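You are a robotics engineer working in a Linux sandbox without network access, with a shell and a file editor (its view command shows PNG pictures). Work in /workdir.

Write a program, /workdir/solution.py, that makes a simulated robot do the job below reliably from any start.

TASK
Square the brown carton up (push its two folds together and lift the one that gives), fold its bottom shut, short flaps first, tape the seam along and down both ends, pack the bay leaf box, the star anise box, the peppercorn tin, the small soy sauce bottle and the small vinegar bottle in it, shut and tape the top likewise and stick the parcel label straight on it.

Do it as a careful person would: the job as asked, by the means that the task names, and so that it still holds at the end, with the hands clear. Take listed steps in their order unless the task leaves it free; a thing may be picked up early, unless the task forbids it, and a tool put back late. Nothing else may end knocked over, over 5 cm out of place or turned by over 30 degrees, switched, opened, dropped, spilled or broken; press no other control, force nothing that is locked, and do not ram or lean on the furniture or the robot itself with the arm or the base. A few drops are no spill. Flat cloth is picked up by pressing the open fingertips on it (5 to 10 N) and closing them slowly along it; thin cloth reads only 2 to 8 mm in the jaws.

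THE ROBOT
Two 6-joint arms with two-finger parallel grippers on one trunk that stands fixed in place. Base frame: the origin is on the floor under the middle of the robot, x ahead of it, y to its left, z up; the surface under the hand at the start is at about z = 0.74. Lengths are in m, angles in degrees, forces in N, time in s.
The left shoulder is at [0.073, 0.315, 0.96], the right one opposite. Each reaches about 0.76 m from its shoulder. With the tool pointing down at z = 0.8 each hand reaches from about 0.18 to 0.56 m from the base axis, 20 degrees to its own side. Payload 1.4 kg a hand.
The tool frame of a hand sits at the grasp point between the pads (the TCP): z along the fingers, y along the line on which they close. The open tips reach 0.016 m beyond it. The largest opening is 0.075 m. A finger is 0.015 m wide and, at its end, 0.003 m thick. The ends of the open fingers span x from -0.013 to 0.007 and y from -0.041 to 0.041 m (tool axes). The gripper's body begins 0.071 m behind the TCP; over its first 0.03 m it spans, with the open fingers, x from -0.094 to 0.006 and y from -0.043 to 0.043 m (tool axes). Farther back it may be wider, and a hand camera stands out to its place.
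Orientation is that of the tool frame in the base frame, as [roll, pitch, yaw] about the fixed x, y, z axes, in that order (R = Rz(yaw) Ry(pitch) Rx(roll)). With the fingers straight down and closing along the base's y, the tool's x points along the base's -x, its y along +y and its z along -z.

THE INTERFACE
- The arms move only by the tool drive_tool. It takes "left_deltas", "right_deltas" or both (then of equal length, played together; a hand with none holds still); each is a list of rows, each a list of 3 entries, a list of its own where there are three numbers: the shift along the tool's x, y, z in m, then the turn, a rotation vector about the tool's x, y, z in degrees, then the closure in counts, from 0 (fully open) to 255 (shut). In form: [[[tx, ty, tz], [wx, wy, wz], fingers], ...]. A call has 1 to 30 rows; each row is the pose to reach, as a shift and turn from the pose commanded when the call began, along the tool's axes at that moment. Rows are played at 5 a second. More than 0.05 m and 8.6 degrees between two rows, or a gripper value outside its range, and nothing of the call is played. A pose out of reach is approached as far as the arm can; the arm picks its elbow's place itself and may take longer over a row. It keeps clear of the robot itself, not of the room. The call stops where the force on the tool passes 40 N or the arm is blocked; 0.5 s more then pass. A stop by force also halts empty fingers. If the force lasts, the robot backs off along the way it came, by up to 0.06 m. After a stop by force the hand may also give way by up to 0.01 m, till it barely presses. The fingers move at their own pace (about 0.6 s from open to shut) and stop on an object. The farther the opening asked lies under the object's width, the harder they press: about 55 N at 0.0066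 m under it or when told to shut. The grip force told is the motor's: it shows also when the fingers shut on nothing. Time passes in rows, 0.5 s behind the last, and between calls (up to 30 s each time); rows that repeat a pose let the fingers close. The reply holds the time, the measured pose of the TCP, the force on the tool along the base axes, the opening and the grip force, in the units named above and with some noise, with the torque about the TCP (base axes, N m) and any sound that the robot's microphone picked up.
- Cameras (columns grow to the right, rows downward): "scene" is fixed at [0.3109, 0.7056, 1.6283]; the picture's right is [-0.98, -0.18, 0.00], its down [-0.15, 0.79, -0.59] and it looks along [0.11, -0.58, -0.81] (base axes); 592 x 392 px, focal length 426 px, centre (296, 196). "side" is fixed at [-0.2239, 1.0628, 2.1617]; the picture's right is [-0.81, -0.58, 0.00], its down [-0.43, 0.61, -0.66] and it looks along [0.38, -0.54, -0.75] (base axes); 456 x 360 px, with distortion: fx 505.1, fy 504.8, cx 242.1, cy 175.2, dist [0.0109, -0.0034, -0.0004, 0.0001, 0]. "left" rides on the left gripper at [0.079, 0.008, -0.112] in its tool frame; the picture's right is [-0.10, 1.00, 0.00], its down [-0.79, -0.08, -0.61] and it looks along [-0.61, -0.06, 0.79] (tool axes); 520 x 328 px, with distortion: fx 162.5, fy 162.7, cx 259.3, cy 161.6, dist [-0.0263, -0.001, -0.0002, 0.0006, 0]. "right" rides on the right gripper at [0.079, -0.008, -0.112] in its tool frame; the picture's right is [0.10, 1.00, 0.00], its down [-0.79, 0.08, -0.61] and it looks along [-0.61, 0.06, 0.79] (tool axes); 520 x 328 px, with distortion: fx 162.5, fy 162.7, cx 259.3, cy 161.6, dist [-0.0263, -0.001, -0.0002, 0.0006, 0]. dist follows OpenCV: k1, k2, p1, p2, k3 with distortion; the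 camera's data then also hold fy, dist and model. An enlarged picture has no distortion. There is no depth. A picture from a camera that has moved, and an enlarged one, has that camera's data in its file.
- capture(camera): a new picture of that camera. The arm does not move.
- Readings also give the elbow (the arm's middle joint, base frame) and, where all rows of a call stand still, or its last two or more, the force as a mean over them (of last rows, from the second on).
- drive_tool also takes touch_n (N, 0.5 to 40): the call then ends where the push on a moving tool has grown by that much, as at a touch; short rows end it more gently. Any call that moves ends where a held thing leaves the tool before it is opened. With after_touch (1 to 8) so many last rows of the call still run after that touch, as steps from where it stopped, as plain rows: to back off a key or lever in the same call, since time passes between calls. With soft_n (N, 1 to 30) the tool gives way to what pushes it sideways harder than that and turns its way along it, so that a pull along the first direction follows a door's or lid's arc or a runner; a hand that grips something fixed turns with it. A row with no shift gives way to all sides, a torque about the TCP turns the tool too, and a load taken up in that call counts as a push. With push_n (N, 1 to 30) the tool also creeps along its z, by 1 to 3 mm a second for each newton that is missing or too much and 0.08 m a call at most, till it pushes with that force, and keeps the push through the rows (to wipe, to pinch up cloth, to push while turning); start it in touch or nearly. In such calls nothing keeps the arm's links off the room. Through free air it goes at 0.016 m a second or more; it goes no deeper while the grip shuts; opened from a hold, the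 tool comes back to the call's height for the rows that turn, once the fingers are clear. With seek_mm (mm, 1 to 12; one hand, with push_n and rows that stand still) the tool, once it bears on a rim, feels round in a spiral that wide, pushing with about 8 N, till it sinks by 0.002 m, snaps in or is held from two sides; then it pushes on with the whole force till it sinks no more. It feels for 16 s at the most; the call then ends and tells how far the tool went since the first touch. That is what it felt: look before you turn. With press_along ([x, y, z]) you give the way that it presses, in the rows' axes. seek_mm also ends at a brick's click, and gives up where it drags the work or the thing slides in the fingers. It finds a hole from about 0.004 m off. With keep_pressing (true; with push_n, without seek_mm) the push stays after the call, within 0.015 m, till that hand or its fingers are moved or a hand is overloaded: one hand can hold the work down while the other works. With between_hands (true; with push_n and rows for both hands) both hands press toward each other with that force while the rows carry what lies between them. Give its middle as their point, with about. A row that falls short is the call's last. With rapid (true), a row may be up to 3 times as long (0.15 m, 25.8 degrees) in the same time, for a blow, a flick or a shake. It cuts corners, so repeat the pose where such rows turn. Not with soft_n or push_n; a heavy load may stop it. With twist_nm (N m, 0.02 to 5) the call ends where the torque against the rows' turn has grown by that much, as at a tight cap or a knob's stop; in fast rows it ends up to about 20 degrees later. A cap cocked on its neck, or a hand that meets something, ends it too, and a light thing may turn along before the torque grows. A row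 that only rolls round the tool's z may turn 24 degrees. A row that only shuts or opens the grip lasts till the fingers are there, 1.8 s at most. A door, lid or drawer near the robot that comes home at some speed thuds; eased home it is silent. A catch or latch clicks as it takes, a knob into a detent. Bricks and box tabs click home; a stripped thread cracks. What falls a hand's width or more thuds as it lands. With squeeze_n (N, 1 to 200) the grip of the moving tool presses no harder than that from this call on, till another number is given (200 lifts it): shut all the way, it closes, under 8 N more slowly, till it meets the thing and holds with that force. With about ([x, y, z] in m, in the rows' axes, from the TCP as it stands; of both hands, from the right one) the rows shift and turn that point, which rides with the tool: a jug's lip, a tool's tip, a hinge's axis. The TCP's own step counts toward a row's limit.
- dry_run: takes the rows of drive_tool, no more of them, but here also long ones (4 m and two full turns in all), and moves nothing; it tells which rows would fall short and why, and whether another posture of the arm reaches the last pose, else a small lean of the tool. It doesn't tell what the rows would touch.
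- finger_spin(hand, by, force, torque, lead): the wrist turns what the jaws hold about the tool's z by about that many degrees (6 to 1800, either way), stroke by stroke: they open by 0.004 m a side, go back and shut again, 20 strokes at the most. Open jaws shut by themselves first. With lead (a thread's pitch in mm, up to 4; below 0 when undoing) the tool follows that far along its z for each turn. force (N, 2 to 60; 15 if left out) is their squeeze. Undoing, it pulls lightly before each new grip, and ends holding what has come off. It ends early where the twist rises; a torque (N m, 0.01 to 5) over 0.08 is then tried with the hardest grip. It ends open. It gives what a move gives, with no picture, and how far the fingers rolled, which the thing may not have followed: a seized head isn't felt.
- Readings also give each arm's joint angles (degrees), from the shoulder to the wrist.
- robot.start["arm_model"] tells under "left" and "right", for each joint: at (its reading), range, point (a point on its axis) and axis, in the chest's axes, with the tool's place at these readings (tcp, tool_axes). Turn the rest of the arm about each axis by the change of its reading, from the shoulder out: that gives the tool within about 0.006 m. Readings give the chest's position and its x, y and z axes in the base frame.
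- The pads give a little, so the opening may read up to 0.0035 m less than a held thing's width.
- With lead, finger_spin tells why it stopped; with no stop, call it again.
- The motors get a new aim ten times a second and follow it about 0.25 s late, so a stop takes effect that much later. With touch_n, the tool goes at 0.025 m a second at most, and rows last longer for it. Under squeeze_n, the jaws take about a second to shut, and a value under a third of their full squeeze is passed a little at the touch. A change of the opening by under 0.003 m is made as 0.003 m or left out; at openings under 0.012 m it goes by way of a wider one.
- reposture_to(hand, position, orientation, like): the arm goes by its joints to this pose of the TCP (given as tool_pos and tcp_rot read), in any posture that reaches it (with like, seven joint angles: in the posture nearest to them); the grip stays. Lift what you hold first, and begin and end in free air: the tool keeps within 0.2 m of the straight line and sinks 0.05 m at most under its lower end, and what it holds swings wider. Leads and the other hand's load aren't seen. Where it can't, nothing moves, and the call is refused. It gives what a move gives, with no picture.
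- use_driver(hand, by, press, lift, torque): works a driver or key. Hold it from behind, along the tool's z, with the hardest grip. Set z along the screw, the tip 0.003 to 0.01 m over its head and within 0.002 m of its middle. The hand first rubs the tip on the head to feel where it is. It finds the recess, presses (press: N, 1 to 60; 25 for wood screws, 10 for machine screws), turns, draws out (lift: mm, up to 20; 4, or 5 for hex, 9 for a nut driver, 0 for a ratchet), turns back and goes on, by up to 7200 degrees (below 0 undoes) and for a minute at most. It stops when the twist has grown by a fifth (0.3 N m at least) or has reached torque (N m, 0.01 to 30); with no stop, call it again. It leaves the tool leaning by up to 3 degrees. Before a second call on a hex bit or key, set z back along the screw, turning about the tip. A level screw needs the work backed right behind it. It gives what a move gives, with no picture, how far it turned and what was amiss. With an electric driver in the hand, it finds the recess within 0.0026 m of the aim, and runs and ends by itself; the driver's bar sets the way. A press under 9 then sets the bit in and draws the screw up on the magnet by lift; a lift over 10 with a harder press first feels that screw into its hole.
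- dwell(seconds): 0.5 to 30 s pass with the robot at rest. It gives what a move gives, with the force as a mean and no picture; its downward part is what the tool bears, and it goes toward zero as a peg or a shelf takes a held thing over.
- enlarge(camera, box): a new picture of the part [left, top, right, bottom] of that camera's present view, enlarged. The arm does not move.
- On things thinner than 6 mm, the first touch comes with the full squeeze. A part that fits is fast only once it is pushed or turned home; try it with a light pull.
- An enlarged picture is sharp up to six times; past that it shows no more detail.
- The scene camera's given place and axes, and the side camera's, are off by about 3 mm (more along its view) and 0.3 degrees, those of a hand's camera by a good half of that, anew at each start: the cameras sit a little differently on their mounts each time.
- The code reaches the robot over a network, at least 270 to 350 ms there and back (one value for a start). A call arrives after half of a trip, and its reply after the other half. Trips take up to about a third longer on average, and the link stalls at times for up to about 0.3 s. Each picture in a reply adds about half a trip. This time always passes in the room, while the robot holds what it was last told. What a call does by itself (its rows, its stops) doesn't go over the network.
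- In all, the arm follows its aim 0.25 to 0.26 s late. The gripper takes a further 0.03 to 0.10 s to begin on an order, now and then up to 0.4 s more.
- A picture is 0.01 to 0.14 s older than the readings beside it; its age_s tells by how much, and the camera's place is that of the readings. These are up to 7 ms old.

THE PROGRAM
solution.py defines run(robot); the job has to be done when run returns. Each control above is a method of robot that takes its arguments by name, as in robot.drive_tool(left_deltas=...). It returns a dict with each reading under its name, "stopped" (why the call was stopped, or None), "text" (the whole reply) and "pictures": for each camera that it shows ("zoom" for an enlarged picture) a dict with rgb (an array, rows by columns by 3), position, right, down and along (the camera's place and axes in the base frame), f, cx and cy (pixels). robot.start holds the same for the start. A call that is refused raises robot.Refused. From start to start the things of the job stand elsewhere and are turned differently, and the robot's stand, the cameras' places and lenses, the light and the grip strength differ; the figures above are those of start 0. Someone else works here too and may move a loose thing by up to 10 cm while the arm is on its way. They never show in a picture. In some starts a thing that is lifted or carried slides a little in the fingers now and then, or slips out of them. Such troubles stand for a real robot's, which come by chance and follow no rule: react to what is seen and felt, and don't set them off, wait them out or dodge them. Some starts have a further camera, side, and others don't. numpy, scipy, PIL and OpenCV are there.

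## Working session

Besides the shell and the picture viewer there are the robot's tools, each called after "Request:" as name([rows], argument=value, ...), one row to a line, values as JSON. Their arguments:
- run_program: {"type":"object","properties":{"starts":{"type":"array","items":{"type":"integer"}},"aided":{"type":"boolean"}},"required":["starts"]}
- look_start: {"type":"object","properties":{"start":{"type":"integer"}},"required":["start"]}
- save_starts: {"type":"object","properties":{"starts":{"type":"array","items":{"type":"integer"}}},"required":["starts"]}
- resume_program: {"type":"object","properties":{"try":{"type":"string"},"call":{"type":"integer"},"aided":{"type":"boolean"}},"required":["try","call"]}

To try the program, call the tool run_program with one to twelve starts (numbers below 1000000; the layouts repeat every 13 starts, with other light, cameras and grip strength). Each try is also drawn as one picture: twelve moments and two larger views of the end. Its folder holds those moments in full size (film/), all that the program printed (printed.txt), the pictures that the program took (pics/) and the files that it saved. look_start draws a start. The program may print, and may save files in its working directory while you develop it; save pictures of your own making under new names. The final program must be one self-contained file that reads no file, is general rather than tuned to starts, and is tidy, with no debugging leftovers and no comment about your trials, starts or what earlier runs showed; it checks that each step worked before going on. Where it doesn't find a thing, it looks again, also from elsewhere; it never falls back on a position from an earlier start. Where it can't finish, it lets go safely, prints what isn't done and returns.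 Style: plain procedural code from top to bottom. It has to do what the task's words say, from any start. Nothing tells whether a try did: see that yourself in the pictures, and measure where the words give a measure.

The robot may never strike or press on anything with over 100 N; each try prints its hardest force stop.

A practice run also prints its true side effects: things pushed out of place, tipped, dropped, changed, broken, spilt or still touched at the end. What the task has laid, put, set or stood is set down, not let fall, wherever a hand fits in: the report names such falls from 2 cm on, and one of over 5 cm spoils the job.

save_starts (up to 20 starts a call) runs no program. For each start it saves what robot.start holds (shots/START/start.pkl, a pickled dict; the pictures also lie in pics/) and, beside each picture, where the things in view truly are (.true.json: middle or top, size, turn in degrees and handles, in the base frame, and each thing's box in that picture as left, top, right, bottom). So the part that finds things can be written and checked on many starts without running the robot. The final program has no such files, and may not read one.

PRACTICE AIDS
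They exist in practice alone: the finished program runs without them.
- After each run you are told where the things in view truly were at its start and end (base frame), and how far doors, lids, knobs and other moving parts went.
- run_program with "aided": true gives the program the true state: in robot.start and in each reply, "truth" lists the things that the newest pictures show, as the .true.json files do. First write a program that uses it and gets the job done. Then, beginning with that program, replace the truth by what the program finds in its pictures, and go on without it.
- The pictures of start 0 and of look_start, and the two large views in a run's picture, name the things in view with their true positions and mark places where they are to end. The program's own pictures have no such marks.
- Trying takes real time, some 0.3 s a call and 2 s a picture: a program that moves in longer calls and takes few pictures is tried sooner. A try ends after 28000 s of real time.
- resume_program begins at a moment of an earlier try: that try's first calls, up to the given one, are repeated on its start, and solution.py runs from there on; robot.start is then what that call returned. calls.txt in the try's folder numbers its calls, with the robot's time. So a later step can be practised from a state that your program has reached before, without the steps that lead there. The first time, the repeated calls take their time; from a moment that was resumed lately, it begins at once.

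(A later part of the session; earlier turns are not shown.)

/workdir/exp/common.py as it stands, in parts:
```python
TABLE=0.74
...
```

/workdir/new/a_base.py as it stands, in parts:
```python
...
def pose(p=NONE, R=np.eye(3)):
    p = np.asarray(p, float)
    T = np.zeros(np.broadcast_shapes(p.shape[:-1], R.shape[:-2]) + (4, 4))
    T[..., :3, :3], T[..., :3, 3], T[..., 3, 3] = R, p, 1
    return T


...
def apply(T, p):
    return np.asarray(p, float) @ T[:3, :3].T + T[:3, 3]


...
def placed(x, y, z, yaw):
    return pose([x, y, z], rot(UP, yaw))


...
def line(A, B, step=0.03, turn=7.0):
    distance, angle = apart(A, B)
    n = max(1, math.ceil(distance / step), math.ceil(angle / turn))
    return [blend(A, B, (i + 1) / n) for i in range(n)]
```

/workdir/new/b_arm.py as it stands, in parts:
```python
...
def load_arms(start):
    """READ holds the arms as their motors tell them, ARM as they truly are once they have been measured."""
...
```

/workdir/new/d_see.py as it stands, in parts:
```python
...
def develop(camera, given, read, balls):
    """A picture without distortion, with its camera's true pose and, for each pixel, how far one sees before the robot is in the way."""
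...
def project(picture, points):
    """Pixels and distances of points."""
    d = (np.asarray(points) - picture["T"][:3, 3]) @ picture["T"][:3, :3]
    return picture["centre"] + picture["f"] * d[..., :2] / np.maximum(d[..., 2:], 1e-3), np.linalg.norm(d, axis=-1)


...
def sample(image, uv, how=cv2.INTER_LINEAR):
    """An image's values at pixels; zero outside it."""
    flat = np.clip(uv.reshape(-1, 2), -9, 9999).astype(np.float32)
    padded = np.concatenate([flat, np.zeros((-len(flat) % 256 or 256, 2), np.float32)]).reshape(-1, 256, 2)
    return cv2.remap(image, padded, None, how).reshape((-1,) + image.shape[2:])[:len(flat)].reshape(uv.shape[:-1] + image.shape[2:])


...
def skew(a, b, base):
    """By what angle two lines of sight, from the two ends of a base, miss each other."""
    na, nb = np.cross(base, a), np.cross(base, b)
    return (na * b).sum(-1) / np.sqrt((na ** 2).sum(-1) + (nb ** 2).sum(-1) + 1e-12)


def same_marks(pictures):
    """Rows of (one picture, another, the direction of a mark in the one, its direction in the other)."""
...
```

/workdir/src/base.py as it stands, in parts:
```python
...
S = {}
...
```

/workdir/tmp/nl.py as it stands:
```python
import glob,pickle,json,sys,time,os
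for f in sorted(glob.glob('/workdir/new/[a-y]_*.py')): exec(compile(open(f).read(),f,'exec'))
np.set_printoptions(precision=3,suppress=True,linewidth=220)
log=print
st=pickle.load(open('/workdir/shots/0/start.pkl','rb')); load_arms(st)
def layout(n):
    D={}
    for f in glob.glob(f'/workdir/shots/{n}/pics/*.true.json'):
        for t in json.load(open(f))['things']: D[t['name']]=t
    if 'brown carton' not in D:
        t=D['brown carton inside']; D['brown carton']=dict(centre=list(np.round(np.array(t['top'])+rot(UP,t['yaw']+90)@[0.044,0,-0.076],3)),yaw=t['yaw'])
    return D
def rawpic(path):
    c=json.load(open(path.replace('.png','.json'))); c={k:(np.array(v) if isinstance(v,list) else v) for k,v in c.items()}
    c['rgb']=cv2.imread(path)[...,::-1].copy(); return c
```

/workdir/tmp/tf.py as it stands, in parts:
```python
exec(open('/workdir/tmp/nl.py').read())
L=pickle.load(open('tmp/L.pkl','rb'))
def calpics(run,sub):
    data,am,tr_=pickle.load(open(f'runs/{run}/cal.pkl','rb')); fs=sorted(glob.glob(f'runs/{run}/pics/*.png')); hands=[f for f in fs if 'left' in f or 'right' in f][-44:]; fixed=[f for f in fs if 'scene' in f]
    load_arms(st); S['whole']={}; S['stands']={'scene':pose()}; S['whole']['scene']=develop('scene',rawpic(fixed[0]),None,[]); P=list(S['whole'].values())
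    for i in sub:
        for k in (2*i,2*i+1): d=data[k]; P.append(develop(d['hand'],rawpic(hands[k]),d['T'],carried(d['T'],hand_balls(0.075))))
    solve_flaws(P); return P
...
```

```bash
cd /workdir; cat src/dbg.py src/box.py src/gun0.py; for f in t5 f10 f12 g4 g5 g6 g7; do echo "### $f"; cat exp/$f.py; done
```

```text
LOG = open("log.txt", "w")
SHOTS = []


def log(*a):
    print(*a, file=LOG, flush=True)


def state(tag, *hands):
    r = S["reply"]
    s = f"[{tag}] t={r['time_s']} stop={r['stopped']}"
    for h in hands:
        M, C = here(h), S["cmd"][h]
        s += f"\n   {h} p={M[:3,3]} lag={(M[:3,3]-C[:3,3])*1000} rlag={np.round(rotvec(M[:3,:3]@C[:3,:3].T),1)} F={r[h+'_contact_force']} T={r[h+'_wrist_torque']} w={r[h+'_grip_width']} q={joints(h)}"
    log(s)


def cam_project(c, p):
    d = np.asarray(p, float) - c["position"]
    return np.array([c["cx"] + c["f"] * (d @ c["right"]) / (d @ c["along"]), c["cy"] + c["f"] * (d @ c["down"]) / (d @ c["along"])]), d @ c["along"]


def note_truth(r):
    for t in r.get("truth") or []:
        S.setdefault("truth", {})[t["name"]] = t
    S["fresh"] = {t["name"]: t for t in r.get("truth") or []}


def shot(tag, cam="scene", p=None, radius=0.2, box=None):
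    robot = S["robot"]
    if p is not None:
        c = S["fixed"][cam]
        uv, z = cam_project(c, p)
        h, w = c["shape"]
        ry = min(c["f"] * radius / z, h / 2 - 1)
        rx = min(ry * w / h, w / 2 - 1)
        uv = np.clip(uv, [rx, ry], [w - rx, h - ry])
        box = [uv[0] - rx, uv[1] - ry, uv[0] + rx, uv[1] + ry]
    if box is None:
        r = robot.capture(camera=cam)
        pic = r["pictures"][cam]
    else:
        r = robot.enlarge(camera=cam, box=[int(round(b)) for b in box])
        pic = r["pictures"]["zoom"]
    note_truth(r)
    im = cv2.resize(np.ascontiguousarray(pic["rgb"][..., ::-1]), (592, 392))
    cv2.putText(im, tag, (4, 16), cv2.FONT_HERSHEY_SIMPLEX, 0.55, (0, 255, 255), 2)
    SHOTS.append(im)
    for k in range(0, len(SHOTS), 9):
        ims = SHOTS[k:k + 9]
        n = 3 if len(ims) > 4 else 2
        ims = ims + [np.zeros_like(im)] * (-len(ims) % n)
        cv2.imwrite(f"m{k//9}.jpg", np.vstack([np.hstack(ims[i:i + n]) for i in range(0, len(ims), n)]), [1, 90])
    return pic


def tr(*keys):
    out = []
    for n, t in S["fresh"].items():
        if any(k in n for k in keys) and "inside" not in n:
            if "now" in t:
                out.append(f"{n.replace('brown carton ','')}={t['now']}")
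            else:
                out.append(f"{n} c={t['centre']} yaw={t['yaw']} tilt={t['tilt']} z={t.get('foot_top_z')} {t.get('handles','')}")
    log("   truth:", "; ".join(out))


def dbg_begin(robot, fixed=None):
    import pickle
    S["fixed"] = {}
    for cam in ("scene", "side"):
        pic = (robot.start.get("pictures") or {}).get(cam)
        if pic is None:
            try:
                r = robot.capture(camera=cam)
                pic = r["pictures"][cam]
                note_truth(r)
            except Exception as e:
                continue
        S["fixed"][cam] = dict(pic, shape=pic["rgb"].shape[:2])
    note_truth(robot.start)


def save_state():
    import pickle, copy
    S["history"] = S.get("history", {})
    S["history"][S["reply"]["time_s"]] = copy.deepcopy({k: v for k, v in S.items() if k not in ("robot", "reply", "history", "fixed", "fresh")})
    pickle.dump((S["history"], S.get("fixed")), open("state.pkl", "wb"))


def resume(robot, name):
    import pickle
    hist, fixed = pickle.load(open(f"/workdir/runs/{name}/state.pkl", "rb"))
    S["robot"] = robot
    S["reply"] = robot.start if "left_tool_pos" in robot.start else robot.dwell(seconds=0.5)
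    t = max(k for k in hist if k <= S["reply"]["time_s"] + 0.05)
    S.update(hist[t])
    S["fixed"] = fixed
    S["fresh"] = {}
    log("resumed at", S["reply"]["time_s"], "state of", t)


TABLE = 0.74
HALF = np.array([0.075, 0.11, 0.0505])
CARD, FLAP, SHORT_FLAP = 0.0035, 0.076, 0.0735
FLAPS = {"left": (0, 1), "right": (0, -1), "far": (1, 0), "near": (-1, 0)}


def flap_frame(B, name, angle, end=1):
    """Frame on a flap's hinge: x along it, y outward from the flap's face, z toward its free edge."""
    a, b = FLAPS[name]
    out = np.array([a, b, 0.0])
    up = end * UP
    c, s = math.cos(math.radians(angle)), math.sin(math.radians(angle))
    z, y = c * up - s * out, c * out + s * up
    return B @ pose(out * HALF + up * (HALF[2] - (CARD if b else 0)), np.column_stack([np.cross(y, z), y, z]))


def carton_blocks(B, upper, lower):
    """The walls and flaps of the squared carton, the flaps at angles (short, long) or one angle each."""
    blocks = []
    for name, (a, b) in FLAPS.items():
        wide = HALF[0] if b else HALF[1]
        blocks.append(block(flap_frame(B, name, 0), [-wide, 0, -2 * HALF[2] + (2 * CARD if b else 0)], [wide, CARD, 0]))
        for end, angles in ((1, upper), (-1, lower)):
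            angle = angles[name] if isinstance(angles, dict) else angles[0 if b else 1]
            blocks.append(block(flap_frame(B, name, angle, end), [-wide + 0.003, 0, 0], [wide - 0.003, CARD, SHORT_FLAP if b else FLAP]))
    return blocks


def on_flap(B, name, angle, along=0.0, radius=0.055, off=0.003):
    return apply(flap_frame(B, name, angle), [along, CARD + off, radius])


STIFF = np.array([80.0, 80, 80, 10, 10, 10])
GRASP = pose([-0.062, -0.017, -0.003], leaning(0, 42))
ROLLER = np.array([0.1415, -0.0505, 0])
def gun_frame(t):
    return pose(t['centre'], rot(UP, t['yaw']))
def gun_at(roller, head, alpha):
    R = rot(UP, head) @ rot([0,1,0], alpha) @ rot([1,0,0], 90)
    return pose(np.asarray(roller) - R @ ROLLER, R)
def loaded(hand, T, forces):
    q, m = inverse(hand, T, joints(hand))
    F, p, a = forward(hand, q)
    tau = sum(np.cross(a, np.asarray(at) - p) @ np.asarray(f, float) for at, f in forces)
    qc = q - np.degrees(tau / STIFF)
    arm = S['arm'][hand]
    m = min(m, (qc - arm['low']).min(), (arm['high'] - qc).min())
    if m < 1: log('!! margin', m, q, qc)
    return forward(hand, qc)[0]
def gun_cmd(G, push=(0,0,0)):
    return loaded('right', G @ GRASP, [(apply(G,[0.02,0,-0.003]), [0,0,-4.0]), (apply(G,ROLLER), -np.asarray(push,float))])
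def gun_now():
    return here('right') @ inv(GRASP)
def gstate(tag):
    G = gun_now(); r=S['reply']
    log(f"[{tag}] t={r['time_s']} stop={r['stopped']} roller={apply(G,ROLLER)} nose={G[:3,0]} n={G[:3,2]} F={r['right_contact_force']} w={r['right_grip_width']}", [l for l in r['text'].split('\n') if not l.startswith(('left','right_','right joints','chest','time'))])
def resume_cmd(hand, T):
    S['cmd'][hand] = T
### t5

def run(robot):
    resume(robot,'032_start13'); peek()
    C=flat_frame(); c=apply(C,[0,0,0.0785]); B=lying(C)
    bl=true_blocks()+carton_blocks(B,(0,0),(0,0))
    G=lambda e: roof_grip(e,45,-1,-0.04)
    pre=B@pose([0,0,-0.05])@G(32)
    go('left',moved(S['cmd']['left'],[0,0.02,0.03]))
    travel('left',pose([0.3,0.4,0.98],leaning(0,10)),bl)
    travel('right',pre,bl,grip=counts(0.055))
    one('before','scene',c)
    go('right',B@G(32),step=0.008); one('at','scene',c)
    fingers('right',SHUT,squeeze_n=20); tips('shut','right'); one('shut','scene',c)
    path=stand_path(B[:2,3],S['truth']['brown carton']['yaw']+90,(0.42,0.02),0,24)
    es=np.interp(range(25),[0,8,24],[32,10,0])
    for k in range(0,24,6):
        play({'right':[path[i]@G(es[i]) for i in range(k+1,k+7)]}); tips(f'k{k}','right'); one(f'k{k}','scene',c+[0,0,0.05])
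    go('right',moved(S['cmd']['right'],-0.014*UP),step=0.004); one('down','scene',c+[0,0,0.05])
    fingers('right',counts(0.03)); go('right',moved(S['cmd']['right'],0.05*UP)); one('free','scene',c+[0,0,0.05])
### f10

def run(robot):
    resume(robot,'049_start13'); lower=(0,0)
    B=standing((0.41,0.0),8); c=B[:3,3]+[0,0,0.05]; peek(); log(brief()); up=dict(left=0,right=0,far=0,near=0)
    bl=lambda: true_blocks()+carton_blocks(B,up,lower)
    pad_fold('left',B,'left',up,lower,'right',here('right'),*SHORT,c,pinched=True,along=-0.028,wait=20); up['left']=88
    B=true_standing(); F=lambda a: flap_grip('far',-0.045,-45,0,1,0.015,a); T=pinch('left',B,F(0),bl(),55)
    pad_fold('right',B,'right',up,lower,'left',here('left'),*LEVEL,c,pinched=True,along=0.028,leave=False); up['right']=88
    off={'left':np.zeros(3)}
    for a in (12,24,36,45): servo({'left':(lifted('left',B@F(a)),-3*UP,flap_frame(B,'far',a)[:3,0]*0.25,UP)},off,tag=f'far{a}')
    shot('far45','side',c,0.22); go('right',moved(S['cmd']['right'],[0,-0.02,0.09]),step=0.015); up['far']=45
    B=true_standing(); log(brief()); pad_fold('right',B,'near',up,lower,'left',here('left'),*LONG,c,along=-0.04); up['near']=50
    travel('right',pose([0.33,-0.3,0.98],leaning(0,10)),bl(),grip=OPEN)
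    B=true_standing(); B1=standing((0.43,-0.03),22); off={'left':np.zeros(3)}
    for s,a in ((0.5,55),(1,63),(1,70),(1,55),(1,42)):
        Bs=blend(B,B1,s); servo({'left':(lifted('left',Bs@F(a)),-4*UP,flap_frame(Bs,'far',a)[:3,0]*(0.3 if a!=42 else 0.1),UP)},off,tag=f'far{a}')
        if a==70: shot('far70','side',c,0.22); robot_wait(10)
    fingers('left',counts(0.025)); go('left',S['cmd']['left']@pose([0,0,-0.055]),step=0.015); shot('far','side',c,0.22); log(brief()); up['far']=40
    B=true_standing(); roof(B,up=up); two('roof',c)
### f12

def run(robot):
    resume(robot,'049_start13'); lower=(0,0)
    B=standing((0.41,0.0),8); c=B[:3,3]+[0,0,0.05]; peek(); log(brief()); up=dict(left=0,right=0,far=0,near=0)
    bl=lambda: true_blocks()+carton_blocks(B,up,lower)
    pad_fold('left',B,'left',up,lower,'right',here('right'),*SHORT,c,pinched=True,along=-0.028,wait=10); up['left']=88
    B=true_standing(); F=lambda a: corner_grip('far',80,1,a); T=pinch('left',B,F(0),bl(),55); shot('pinch','side',c,0.22)
    pad_fold('right',B,'right',up,lower,'left',here('left'),*LEVEL,c,pinched=True,along=0.028,leave=False); up['right']=88
    off={'left':np.zeros(3)}; S['maxa']=0
    roll_flap(B,'far',F,(12,24,36,45),off)
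    shot('far45','side',c,0.22); go('right',moved(S['cmd']['right'],[0,-0.02,0.09]),step=0.015); up['far']=45
    travel('right',pose([0.33,-0.3,0.98],leaning(0,10)),bl(),grip=OPEN)
    roll_flap(B,'far',F,(56,66,76,80),off); shot('far80','side',c,0.22); robot_wait(10)
    roll_flap(B,'far',F,(62,46),off)
    fingers('left',counts(0.025)); go('left',S['cmd']['left']@pose([0,0,-0.055]),step=0.015); shot('far','side',c,0.22); log(brief())
    B=true_standing(); F=lambda a: corner_grip('near',80,-1,a); T=pinch('left',B,F(0),bl(),55); shot('pinch','side',c,0.22)
    off={'left':np.zeros(3)}; S['maxa']=0
    roll_flap(B,'near',F,(12,24,36,48,58,68,76,80),off); shot('near80','side',c,0.22); robot_wait(10)
    roll_flap(B,'near',F,(62,46),off); B1=standing((0.45,-0.06),22)
    roll_flap(B,'near',F,(46,46,46),off,B1)
    fingers('left',counts(0.025)); go('left',S['cmd']['left']@pose([0,0,-0.055]),step=0.015); shot('near','side',c,0.22); log(brief()); up['near']=45
    B=true_standing(); roof(B,up=up); two('roof',c)
### g4

def run(robot):
    resume(robot,'055_start13'); B=true_standing(); c=B[:3,3]+[0,0,0.05]
    bl=room_no_gun()+carton_blocks(B,(90,90),(0,0))
    G=gun_truth(); g0=gun_grip(0,30); take_gun(G,g0,bl)
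    G1=pose([0.367,-0.30,0.769],rot(UP,-65))
    carry_gun([moved(G,0.025*UP),moved(G1,0.025*UP),moved(G1,0.004*UP)],g0); go('right',lifted('right',moved(G1,-0.002*UP)@g0),step=0.005)
    fingers('right',counts(0.06)); go('right',S['cmd']['right']@pose([0,0,-0.08]),step=0.02)
    shot('turned','side',G1[:3,3],0.25); gun_err(g0)
    G=gun_truth(); g1=gun_grip(1,10); take_gun(G,g1,bl); shot('regrasp','side',G1[:3,3],0.25); gun_err(g1)
    carry_gun([moved(G,0.07*UP)],g1); shot('lift','side',G1[:3,3],0.25); gun_err(g1)
    G2=taping(B,-0.17,0.0,88)
    travel('right',lifted('right',gun_wrench(G2,g1)),bl,load=gun_load(g1))
    two('ready',apply(B,[0,-0.12,0.1]),0.25); gun_err(g1); shot('hand','right')
### g5

def run(robot):
    resume(robot,'056_start13'); B=true_standing(); g=gun_grip(1,10); off=np.zeros(3); c=apply(B,[0,-0.11,0.05]); Y=0.1255; Z=0.066
    lo={'left':np.zeros(3)}
    for t,al,w,f in ((42,0.05,0.065,17),(46,0.06,0.055,16),(48,0.07,0.045,14),(48,0.08,0.045,14)):
        S['grip']['left']=counts(w); T=lifted('left',tip(apply(B,[0,al,0.054]),holdR(B,t))); servo({'left':(T,-f*UP,Z3,UP)},lo,tag=f'lean{t}')
    log(inverse('left',T))
    roll_to(B,g,-0.15,0.008,88,Z3,off); roll_to(B,g,-0.125,0.008,88,Z3,off)
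    roll_to(B,g,-Y+0.008,0.008,88,(0,3,0),off,(0,1,0))
    for z in (0.025,0.04,0.055,0.067,0.078): roll_to(B,g,-Y+0.008,z,88,(0,3,3),off,(0,1,0))
    shot('edge','side',c,0.12)
    roll_to(B,g,-0.09,0.078,85,(0,3,0),off,UP)
    for y,a in ((-0.075,80),(-0.055,75),(-0.035,75),(-0.015,75)): roll_to(B,g,y,Z+0.006,a,(0,3,-5),off,UP)
    two('top',c,0.13); shot('lefthand','left')
### g6

def run(robot):
    resume(robot,'059_start13'); B=true_standing(); g=gun_grip(1,10); off=np.array([-0.031,-0.034,-0.03]); c=apply(B,[0,0.06,0.05]); Y=0.1255; Z=0.066
    for y,a in ((0.005,75),(0.02,75)): roll_to(B,g,y,Z+0.006,a,(0,3,-5),off,UP)
    T=here('left'); go('left',T,moved(T,B[:3,:3]@[0,0.03,0.04]),step=0.01); two('free',c,0.15)
    go('left',moved(T,B[:3,:3]@[0,0.22,0.05]))
    for y,a in ((0.04,70),(0.06,64),(0.08,58),(0.10,52),(0.115,48),(0.13,45)): roll_to(B,g,y,Z+0.006,a,(0,3,-5),off,UP)
    shot('edge','side',c,0.15); shot('edge','left')
    B=true_standing()
    for y,z in ((0.14,0.06),(0.135,0.045),(0.13,0.03),(0.13,0.015)): roll_to(B,g,y,z,45,(0,0,-3),off,(0,1,0))
    two('down',c,0.15)
    for a in (55,65,75,85): roll_to(B,g,0.128,0.012,a,(0,-1,-3),off,(0,1,0))
    two('cut',c,0.15)
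### g7

def run(robot):
    resume(robot,'062_start13'); B=true_standing(); g=gun_grip(1,10); off=np.array([0.003,0,-0.003]); c=apply(B,[0,-0.06,0.08]); Y=0.1255; Z=0.066
    roll_to(B,g,-0.09,0.09,70,Z3,off); x=-true_roller(B,g)[0]
    roll_to(B,g,-0.09,0.09,70,Z3,off,x=x); roll_to(B,g,-0.09,0.075,70,Z3,off,x=x)
    for f in (0,1,2,3,4,5):
        roll_to(B,g,-0.09,0.070,70,(0,0,-f),off,UP,x,look=False);  roll_to(B,g,-0.075,0.070,70,(0,0,-f),off,UP,x)
    roll_to(B,g,-0.05,0.070,70,(0,0,-f),off,UP,x)
    two('end',c,0.12)
```

```bash
cd /workdir; cat > tmp/tg.py <<'E'
exec(open('/workdir/tmp/tf.py').read().split("if __name__")[0])
def tri(P):
    rows=same_marks(P); i,j=rows[:,:2].astype(int).T; T=np.array([p['T'] for p in P]); A,B=T[i],T[j]
    a=np.einsum('nij,nj->ni',A[:,:3,:3],rows[:,2:5]); b=np.einsum('nij,nj->ni',B[:,:3,:3],rows[:,5:]); base=B[:,:3,3]-A[:,:3,3]
    ok=(np.abs(skew(a,b,base))<0.004)&((a*b).sum(1)<0.97)
    n=np.cross(a,b); t=(np.cross(base,b)*n).sum(1)/(n*n).sum(1); X_=A[:,:3,3]+a*t[:,None]
    return X_[ok]
for run in ('064_start13','064_start3','064_start16'):
    P=calpics(run,range(0,22,3)); X_=tri(P); m=(np.abs(X_[:,2]-0.745)<0.04)&(X_[:,0]>0.2)
    print(run,len(X_),m.sum(),np.histogram(X_[m,2],np.arange(0.72,0.772,0.003))[0])
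    Q=X_[m]; w=np.ones(len(Q))
    for s in (0.01,0.005,0.003,0.002,0.002):
        M=np.column_stack([np.ones(len(Q)),Q[:,0]-0.45,Q[:,1]]); c=np.linalg.lstsq(M*w[:,None],Q[:,2]*w,rcond=None)[0]; w=1/(1+((M@c-Q[:,2])/s)**2)
    print('plane',c[0],np.degrees(c[1:]),(w>0.5).sum(),Q[w>0.5].min(0),Q[w>0.5].max(0))
E
python3 tmp/tg.py; sed -n 1,60p tmp/ba.py
```

```text
flaws 3088 2347 [ 0.3  0.4  0.4  3.1  2.3 -0.8] [-0.   0.7  0.3  2.5 -1.3 -2.2]
064_start13 1805 377 [ 6 10  8 13 11 23 36 20 12 18 40 21 15  9  5  9  9]
plane 0.7515956012044436 [1.86  0.055] 29 [ 0.282 -0.193  0.746] [0.691 0.44  0.761]
flaws 2896 2112 [-0.2  0.5 -1.   1.6  0.1 -1.9] [ 0.1  0.6  0.3 -3.  -0.4  3. ]
064_start3 1381 215 [ 0  2  8 15 11 15 13 13 13 10 11  5  4  3  8  3  4]
plane 0.7453539590976157 [1.053 3.244] 41 [ 0.255 -0.203  0.729] [0.995 0.492 0.776]
flaws 3068 2304 [-0.2  0.5 -0.9  1.6  0.2 -1.8] [ 0.1  0.4  0.3 -3.3 -0.5  2.6]
064_start16 1616 265 [ 1  4  4  7  8 15 13 11 22 28 16 10  9  8  6  8  9]
plane 0.7438123736794805 [1.048 3.17 ] 24 [ 0.259 -0.314  0.731] [0.787 0.494 0.774]
exec(open('/workdir/tmp/lib.py').read())
import itertools,time
from scipy.sparse import lil_matrix
FACES=[aim([0,0,-1],[1,0,0]),aim([1,0,-0.3],[0,0,-1]),aim([0,1,-0.3],[0,0,-1]),aim([0,-1,-0.3],[0,0,-1]),aim([-1,0,-0.3],[0,0,-1])]
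sift=cv2.SIFT_create(contrastThreshold=0.012,edgeThreshold=12); 
def feats(c,hand):
    g=cv2.cvtColor(c['rgb'],cv2.COLOR_RGB2GRAY); m=np.full(g.shape,255,np.uint8)
    if hand: cv2.fillPoly(m,[np.array([[210,130],[228,130],[228,222],[295,222],[295,130],[312,130],[385,215],[365,262],[335,328],[170,328],[150,262],[128,215]])],0)
    f=260 if hand else 330; n=int(f*1.1); u,v=np.meshgrid(np.arange(-n,n),np.arange(-n,n)); rays=[];des=[]
    for F in FACES:
        d=np.stack([u/f,v/f,np.ones_like(u)],-1)@F.T; z=d@c['along']; 
        uv=proj_(c,c['position']+d).astype(np.float32); uv[z/np.linalg.norm(d,axis=2)<0.42]=-10
        mm=cv2.erode(cv2.remap(m,uv[...,0],uv[...,1],cv2.INTER_NEAREST),np.ones((11,11),np.uint8))
        if mm.mean()<8: continue
        im=cv2.remap(g,uv[...,0],uv[...,1],cv2.INTER_CUBIC,borderMode=cv2.BORDER_REPLICATE)
        k=sift.detect(im,mm); seen=set(); kk=[]
        for p in sorted(k,key=lambda p:-p.response)[:500]:
            if p.pt not in seen and p.size>2.2: seen.add(p.pt); p.angle=0; kk.append(p)
        if not kk: continue
        kk,D=sift.compute(im,kk); P=np.array([p.pt for p in kk]); r=np.column_stack([(P-n)/f,np.ones(len(P))])@F.T
        rays.append(r/np.linalg.norm(r,axis=1,keepdims=True)); D=np.sqrt(D/D.sum(1,keepdims=True)); des.append(D)
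    return np.vstack(rays),np.vstack(des)
def epi(a,b,t):
    na,nb=np.cross(t,a),np.cross(t,b)
    return (na*b).sum(-1)/np.sqrt((na**2).sum(-1)+(nb**2).sum(-1)+1e-9)
def solve(run):
    data,am,tr_=pickle.load(open(f'runs/{run}/cal.pkl','rb'))
    fs=sorted(glob.glob(f'runs/{run}/pics/*.png')); hands=[f for f in fs if 'left' in f or 'right' in f][-44:]; fixed=[f for f in fs if 'scene' in f or 'side' in f]
    cams=[loadpic(f) for f in hands+fixed]; Fe=[feats(c,i<44) for i,c in enumerate(cams)]
    C=np.array([c['position'] for c in cams]); M=[]
    for i,j in itertools.combinations(range(len(cams)),2):
        (a,da),(b,db)=Fe[i],Fe[j]; t=C[j]-C[i]
        if np.linalg.norm(t)<0.04: continue
        sim=da@db.T; k=sim.argmax(1); best=sim[np.arange(len(a)),k]; mutual=sim.argmax(0)[k]==np.arange(len(a))
        s2=np.where(b[k]@b.T>0.9997,0,sim).max(1)
        ok=mutual&(np.sqrt(2-2*best+1e-6)<0.75*np.sqrt(2-2*s2))&(np.abs(epi(a,b[k],unit(t)))<0.11)&(b[k]@t<a@t+0.1*np.linalg.norm(t))
        if ok.sum()>=5: M+=[(i,j,*a[n],*b[k[n]]) for n in np.flatnonzero(ok)]
    M=np.array(M); I,J=M[:,0].astype(int),M[:,1].astype(int); A,B=M[:,2:5],M[:,5:8]; N=len(cams)
    prior=np.array([[0.012]*3+[0.06]*3]*44+[[0.004]*3+[0.005]*3]*len(fixed)).ravel()
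    def res(x):
        X=x.reshape(N,6); R=Rot.from_rotvec(X[:,3:]).as_matrix(); P=C+X[:,:3]
        return epi(np.einsum('nij,nj->ni',R[I],A),np.einsum('nij,nj->ni',R[J],B),P[J]-P[I])
    x=np.zeros(6*N); rows=np.arange(len(M))
    for s in [0.05]*3+[0.02]*3+[0.01]*3+[0.005]*4+[0.0025]*5:
        e=res(x); w=1/(1+(e/s)**2)**2/s**2*0.25; Jm=np.zeros((len(M),6*N))
        X=x.reshape(N,6); R=Rot.from_rotvec(X[:,3:]).as_matrix(); P=C+X[:,:3]; a,b,t=np.einsum('nij,nj->ni',R[I],A),np.einsum('nij,nj->ni',R[J],B),P[J]-P[I]
        for k in range(3):
            d=np.eye(3)[k]*1e-6; g=(epi(a,b,t+d)-e)/1e-6; Jm[rows,6*J+k]=g; Jm[rows,6*I+k]=-g
            Jm[rows,6*I+3+k]=(epi(a+np.cross(d,a),b,t)-e)/1e-6; Jm[rows,6*J+3+k]=(epi(a,b+np.cross(d,b),t)-e)/1e-6
        H=Jm.T@(Jm*w[:,None])+np.diag(1/prior**2); x=x-np.linalg.solve(H,Jm.T@(w*e)+x/prior**2)
    e=res(x); good=np.abs(e)<0.004; cov=np.linalg.inv(H); X=x.reshape(N,6); out=[]
    print(run,'matches',len(M),'good',good.sum(),'rms',np.degrees(e[good].std()).round(3),'fixed',[(np.round(X[k,:3]*1000),np.degrees(X[k,3:]).round(1),int((good&((I==k)|(J==k))).sum())) for k in range(44,N)])
    for k,d in enumerate(data):
        n=(good&((I==k)|(J==k))).sum(); D=pose(C[k]+X[k,:3],Rot.from_rotvec(X[k,3:]).as_matrix())@pose(-C[k]); T=D@d['T']; h=d['hand']
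        out.append(dict(d,Ttrue=T,n=n,X=X[k],C=C[k],cov=cov[6*k:6*k+6,6*k:6*k+6],dq=inverse(h,T)[0]-inverse(h,d['T'])[0]))
    for h in HANDS:
        R=[r for r in out if r['hand']==h and r['n']>40]; dq=np.array([r['dq'] for r in R]); dp=np.array([r['Ttrue'][:3,3]-r['T'][:3,3] for r in R])*1000
        print('  ',h,len(R),'dq',np.median(dq,0).round(1),'sd',dq.std(0).round(1),'dp',dp.mean(0).round(),dp.std(0).round())
    pickle.dump((out,M[good],C,X),open(f'tmp/ba_{run}.pkl','wb'))
if __name__=='__main__':
```

```bash
cd /workdir
cat > tmp/top.py <<'E'
exec(open('/workdir/tmp/nl.py').read())
L=pickle.load(open('tmp/L.pkl','rb'))
print(list(L[0].keys()))
ims=[]
def px(p): return (int(250-p[1]*330),int(330-p[0]*330))
for n in range(13):
    im=np.full((340,440,3),255,np.uint8); D=L[n]
    def rect(T,lo,hi,c): cv2.polylines(im,[np.array([px(apply(T,[x,y,0])) for x,y in ((lo[0],lo[1]),(hi[0],lo[1]),(hi[0],hi[1]),(lo[0],hi[1]))])],1,c,1)
    for g in np.arange(-0.6,0.8,0.1): cv2.line(im,px([0,g]),px([1,g]),(230,230,230)); cv2.line(im,px([g,-1]),px([g,1]),(230,230,230))
    rect(pose(),[-0.15,-0.45],[0.15,0.45],(0,0,0)); cv2.circle(im,px([0.06,0.3]),5,0); cv2.circle(im,px([0.06,-0.3]),5,0)
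    t=D['brown carton']; C=placed(*t['centre'],t['yaw']+90); rect(C,[-0.1265,-0.26],[0.1265,0.11],(30,90,160)); rect(C,[0.2,-0.31],[0.45,0.11],(128,128,128))
    for k,t in D.items():
        if 'carton' in k or 'size' not in t or 'centre' not in t or 'board' in k: continue
        h=np.array(t['size'])/2; rect(placed(*t['centre'],t['yaw']),-h,h,(0,0,255) if 'gun' in k else (160,0,160) if 'tray' in k else (0,130,0))
    rect(placed(0.45,-0.04,0,50),[-0.075,-0.11],[0.075,0.11],(255,100,0))
    cv2.putText(im,str(n),(5,20),0,0.7,0,2); ims.append(im)
ims+=[ims[0]*0]*3
cv2.imwrite('tmp/top.png',np.vstack([np.hstack(ims[i:i+4]) for i in range(0,16,4)]))
E
python3 tmp/top.py
```

```text
['brown carton', 'bay leaf box', 'brown carton inside', 'star anise box', 'peppercorn tin', 'small soy sauce bottle', 'small vinegar bottle', 'parcel label', 'brown carton back bottom flap', 'brown carton front bottom flap', 'brown carton left bottom flap', 'brown carton back wall', 'brown carton left wall', 'brown carton back top flap', 'brown carton front top flap', 'brown carton left top flap', 'label feeder', 'red tape gun', 'brown carton right bottom flap']
```

View /workdir/tmp/top.png

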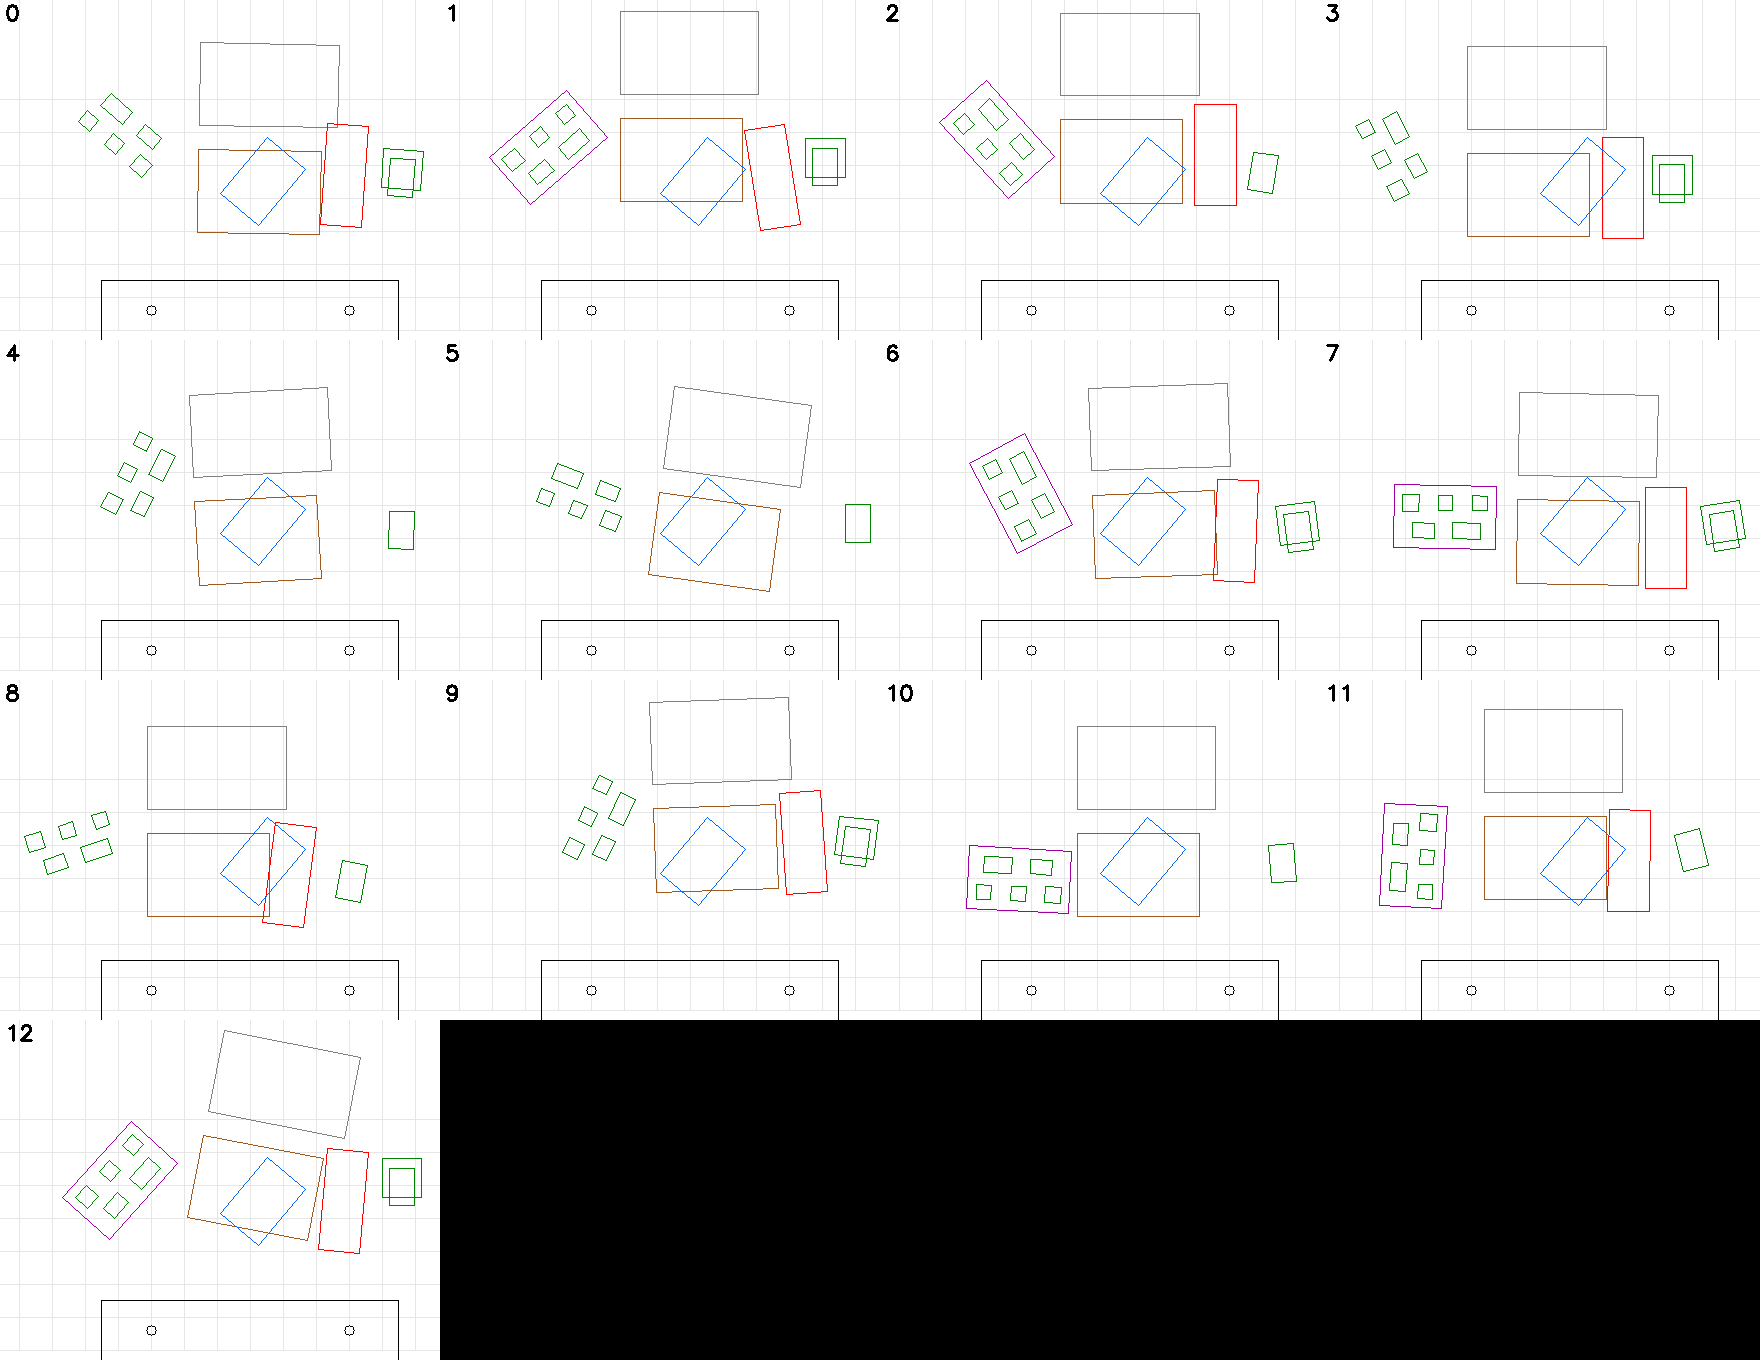

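```bash
cd /workdir; cat > tmp/orth.py <<'E'
exec(open('/workdir/tmp/nl.py').read())
ims=[]
for n in (0,3,8,5,1,12):
    s=pickle.load(open(f'shots/{n}/start.pkl','rb')); load_arms(s); cam='side' if 'side' in s['pictures'] else 'scene'; S['stands']={cam:pose()}
    p=develop(cam,s['pictures'][cam],None,[])
    x,y=np.meshgrid(np.arange(1.1,0,-0.003),np.arange(0.9,-0.9,-0.003),indexing='ij'); im=sample(p['rgb'],project(p,np.dstack([x,y,0*x+TABLE]))[0])[...,::-1].copy()
    for g in (0.2,0.4): cv2.line(im,(0,int((1.1-g)/0.003)),(600,int((1.1-g)/0.003)),(0,255,0))
    for g in (-0.6,-0.3,0,0.3,0.6): cv2.line(im,(int((0.9-g)/0.003),0),(int((0.9-g)/0.003),10),(0,255,0),2)
    ims.append(im)
cv2.imwrite('tmp/o.jpg',np.vstack([np.hstack(ims[:3]),np.hstack(ims[3:])]))
E
python3 tmp/orth.py
```

```text
(no output)
```

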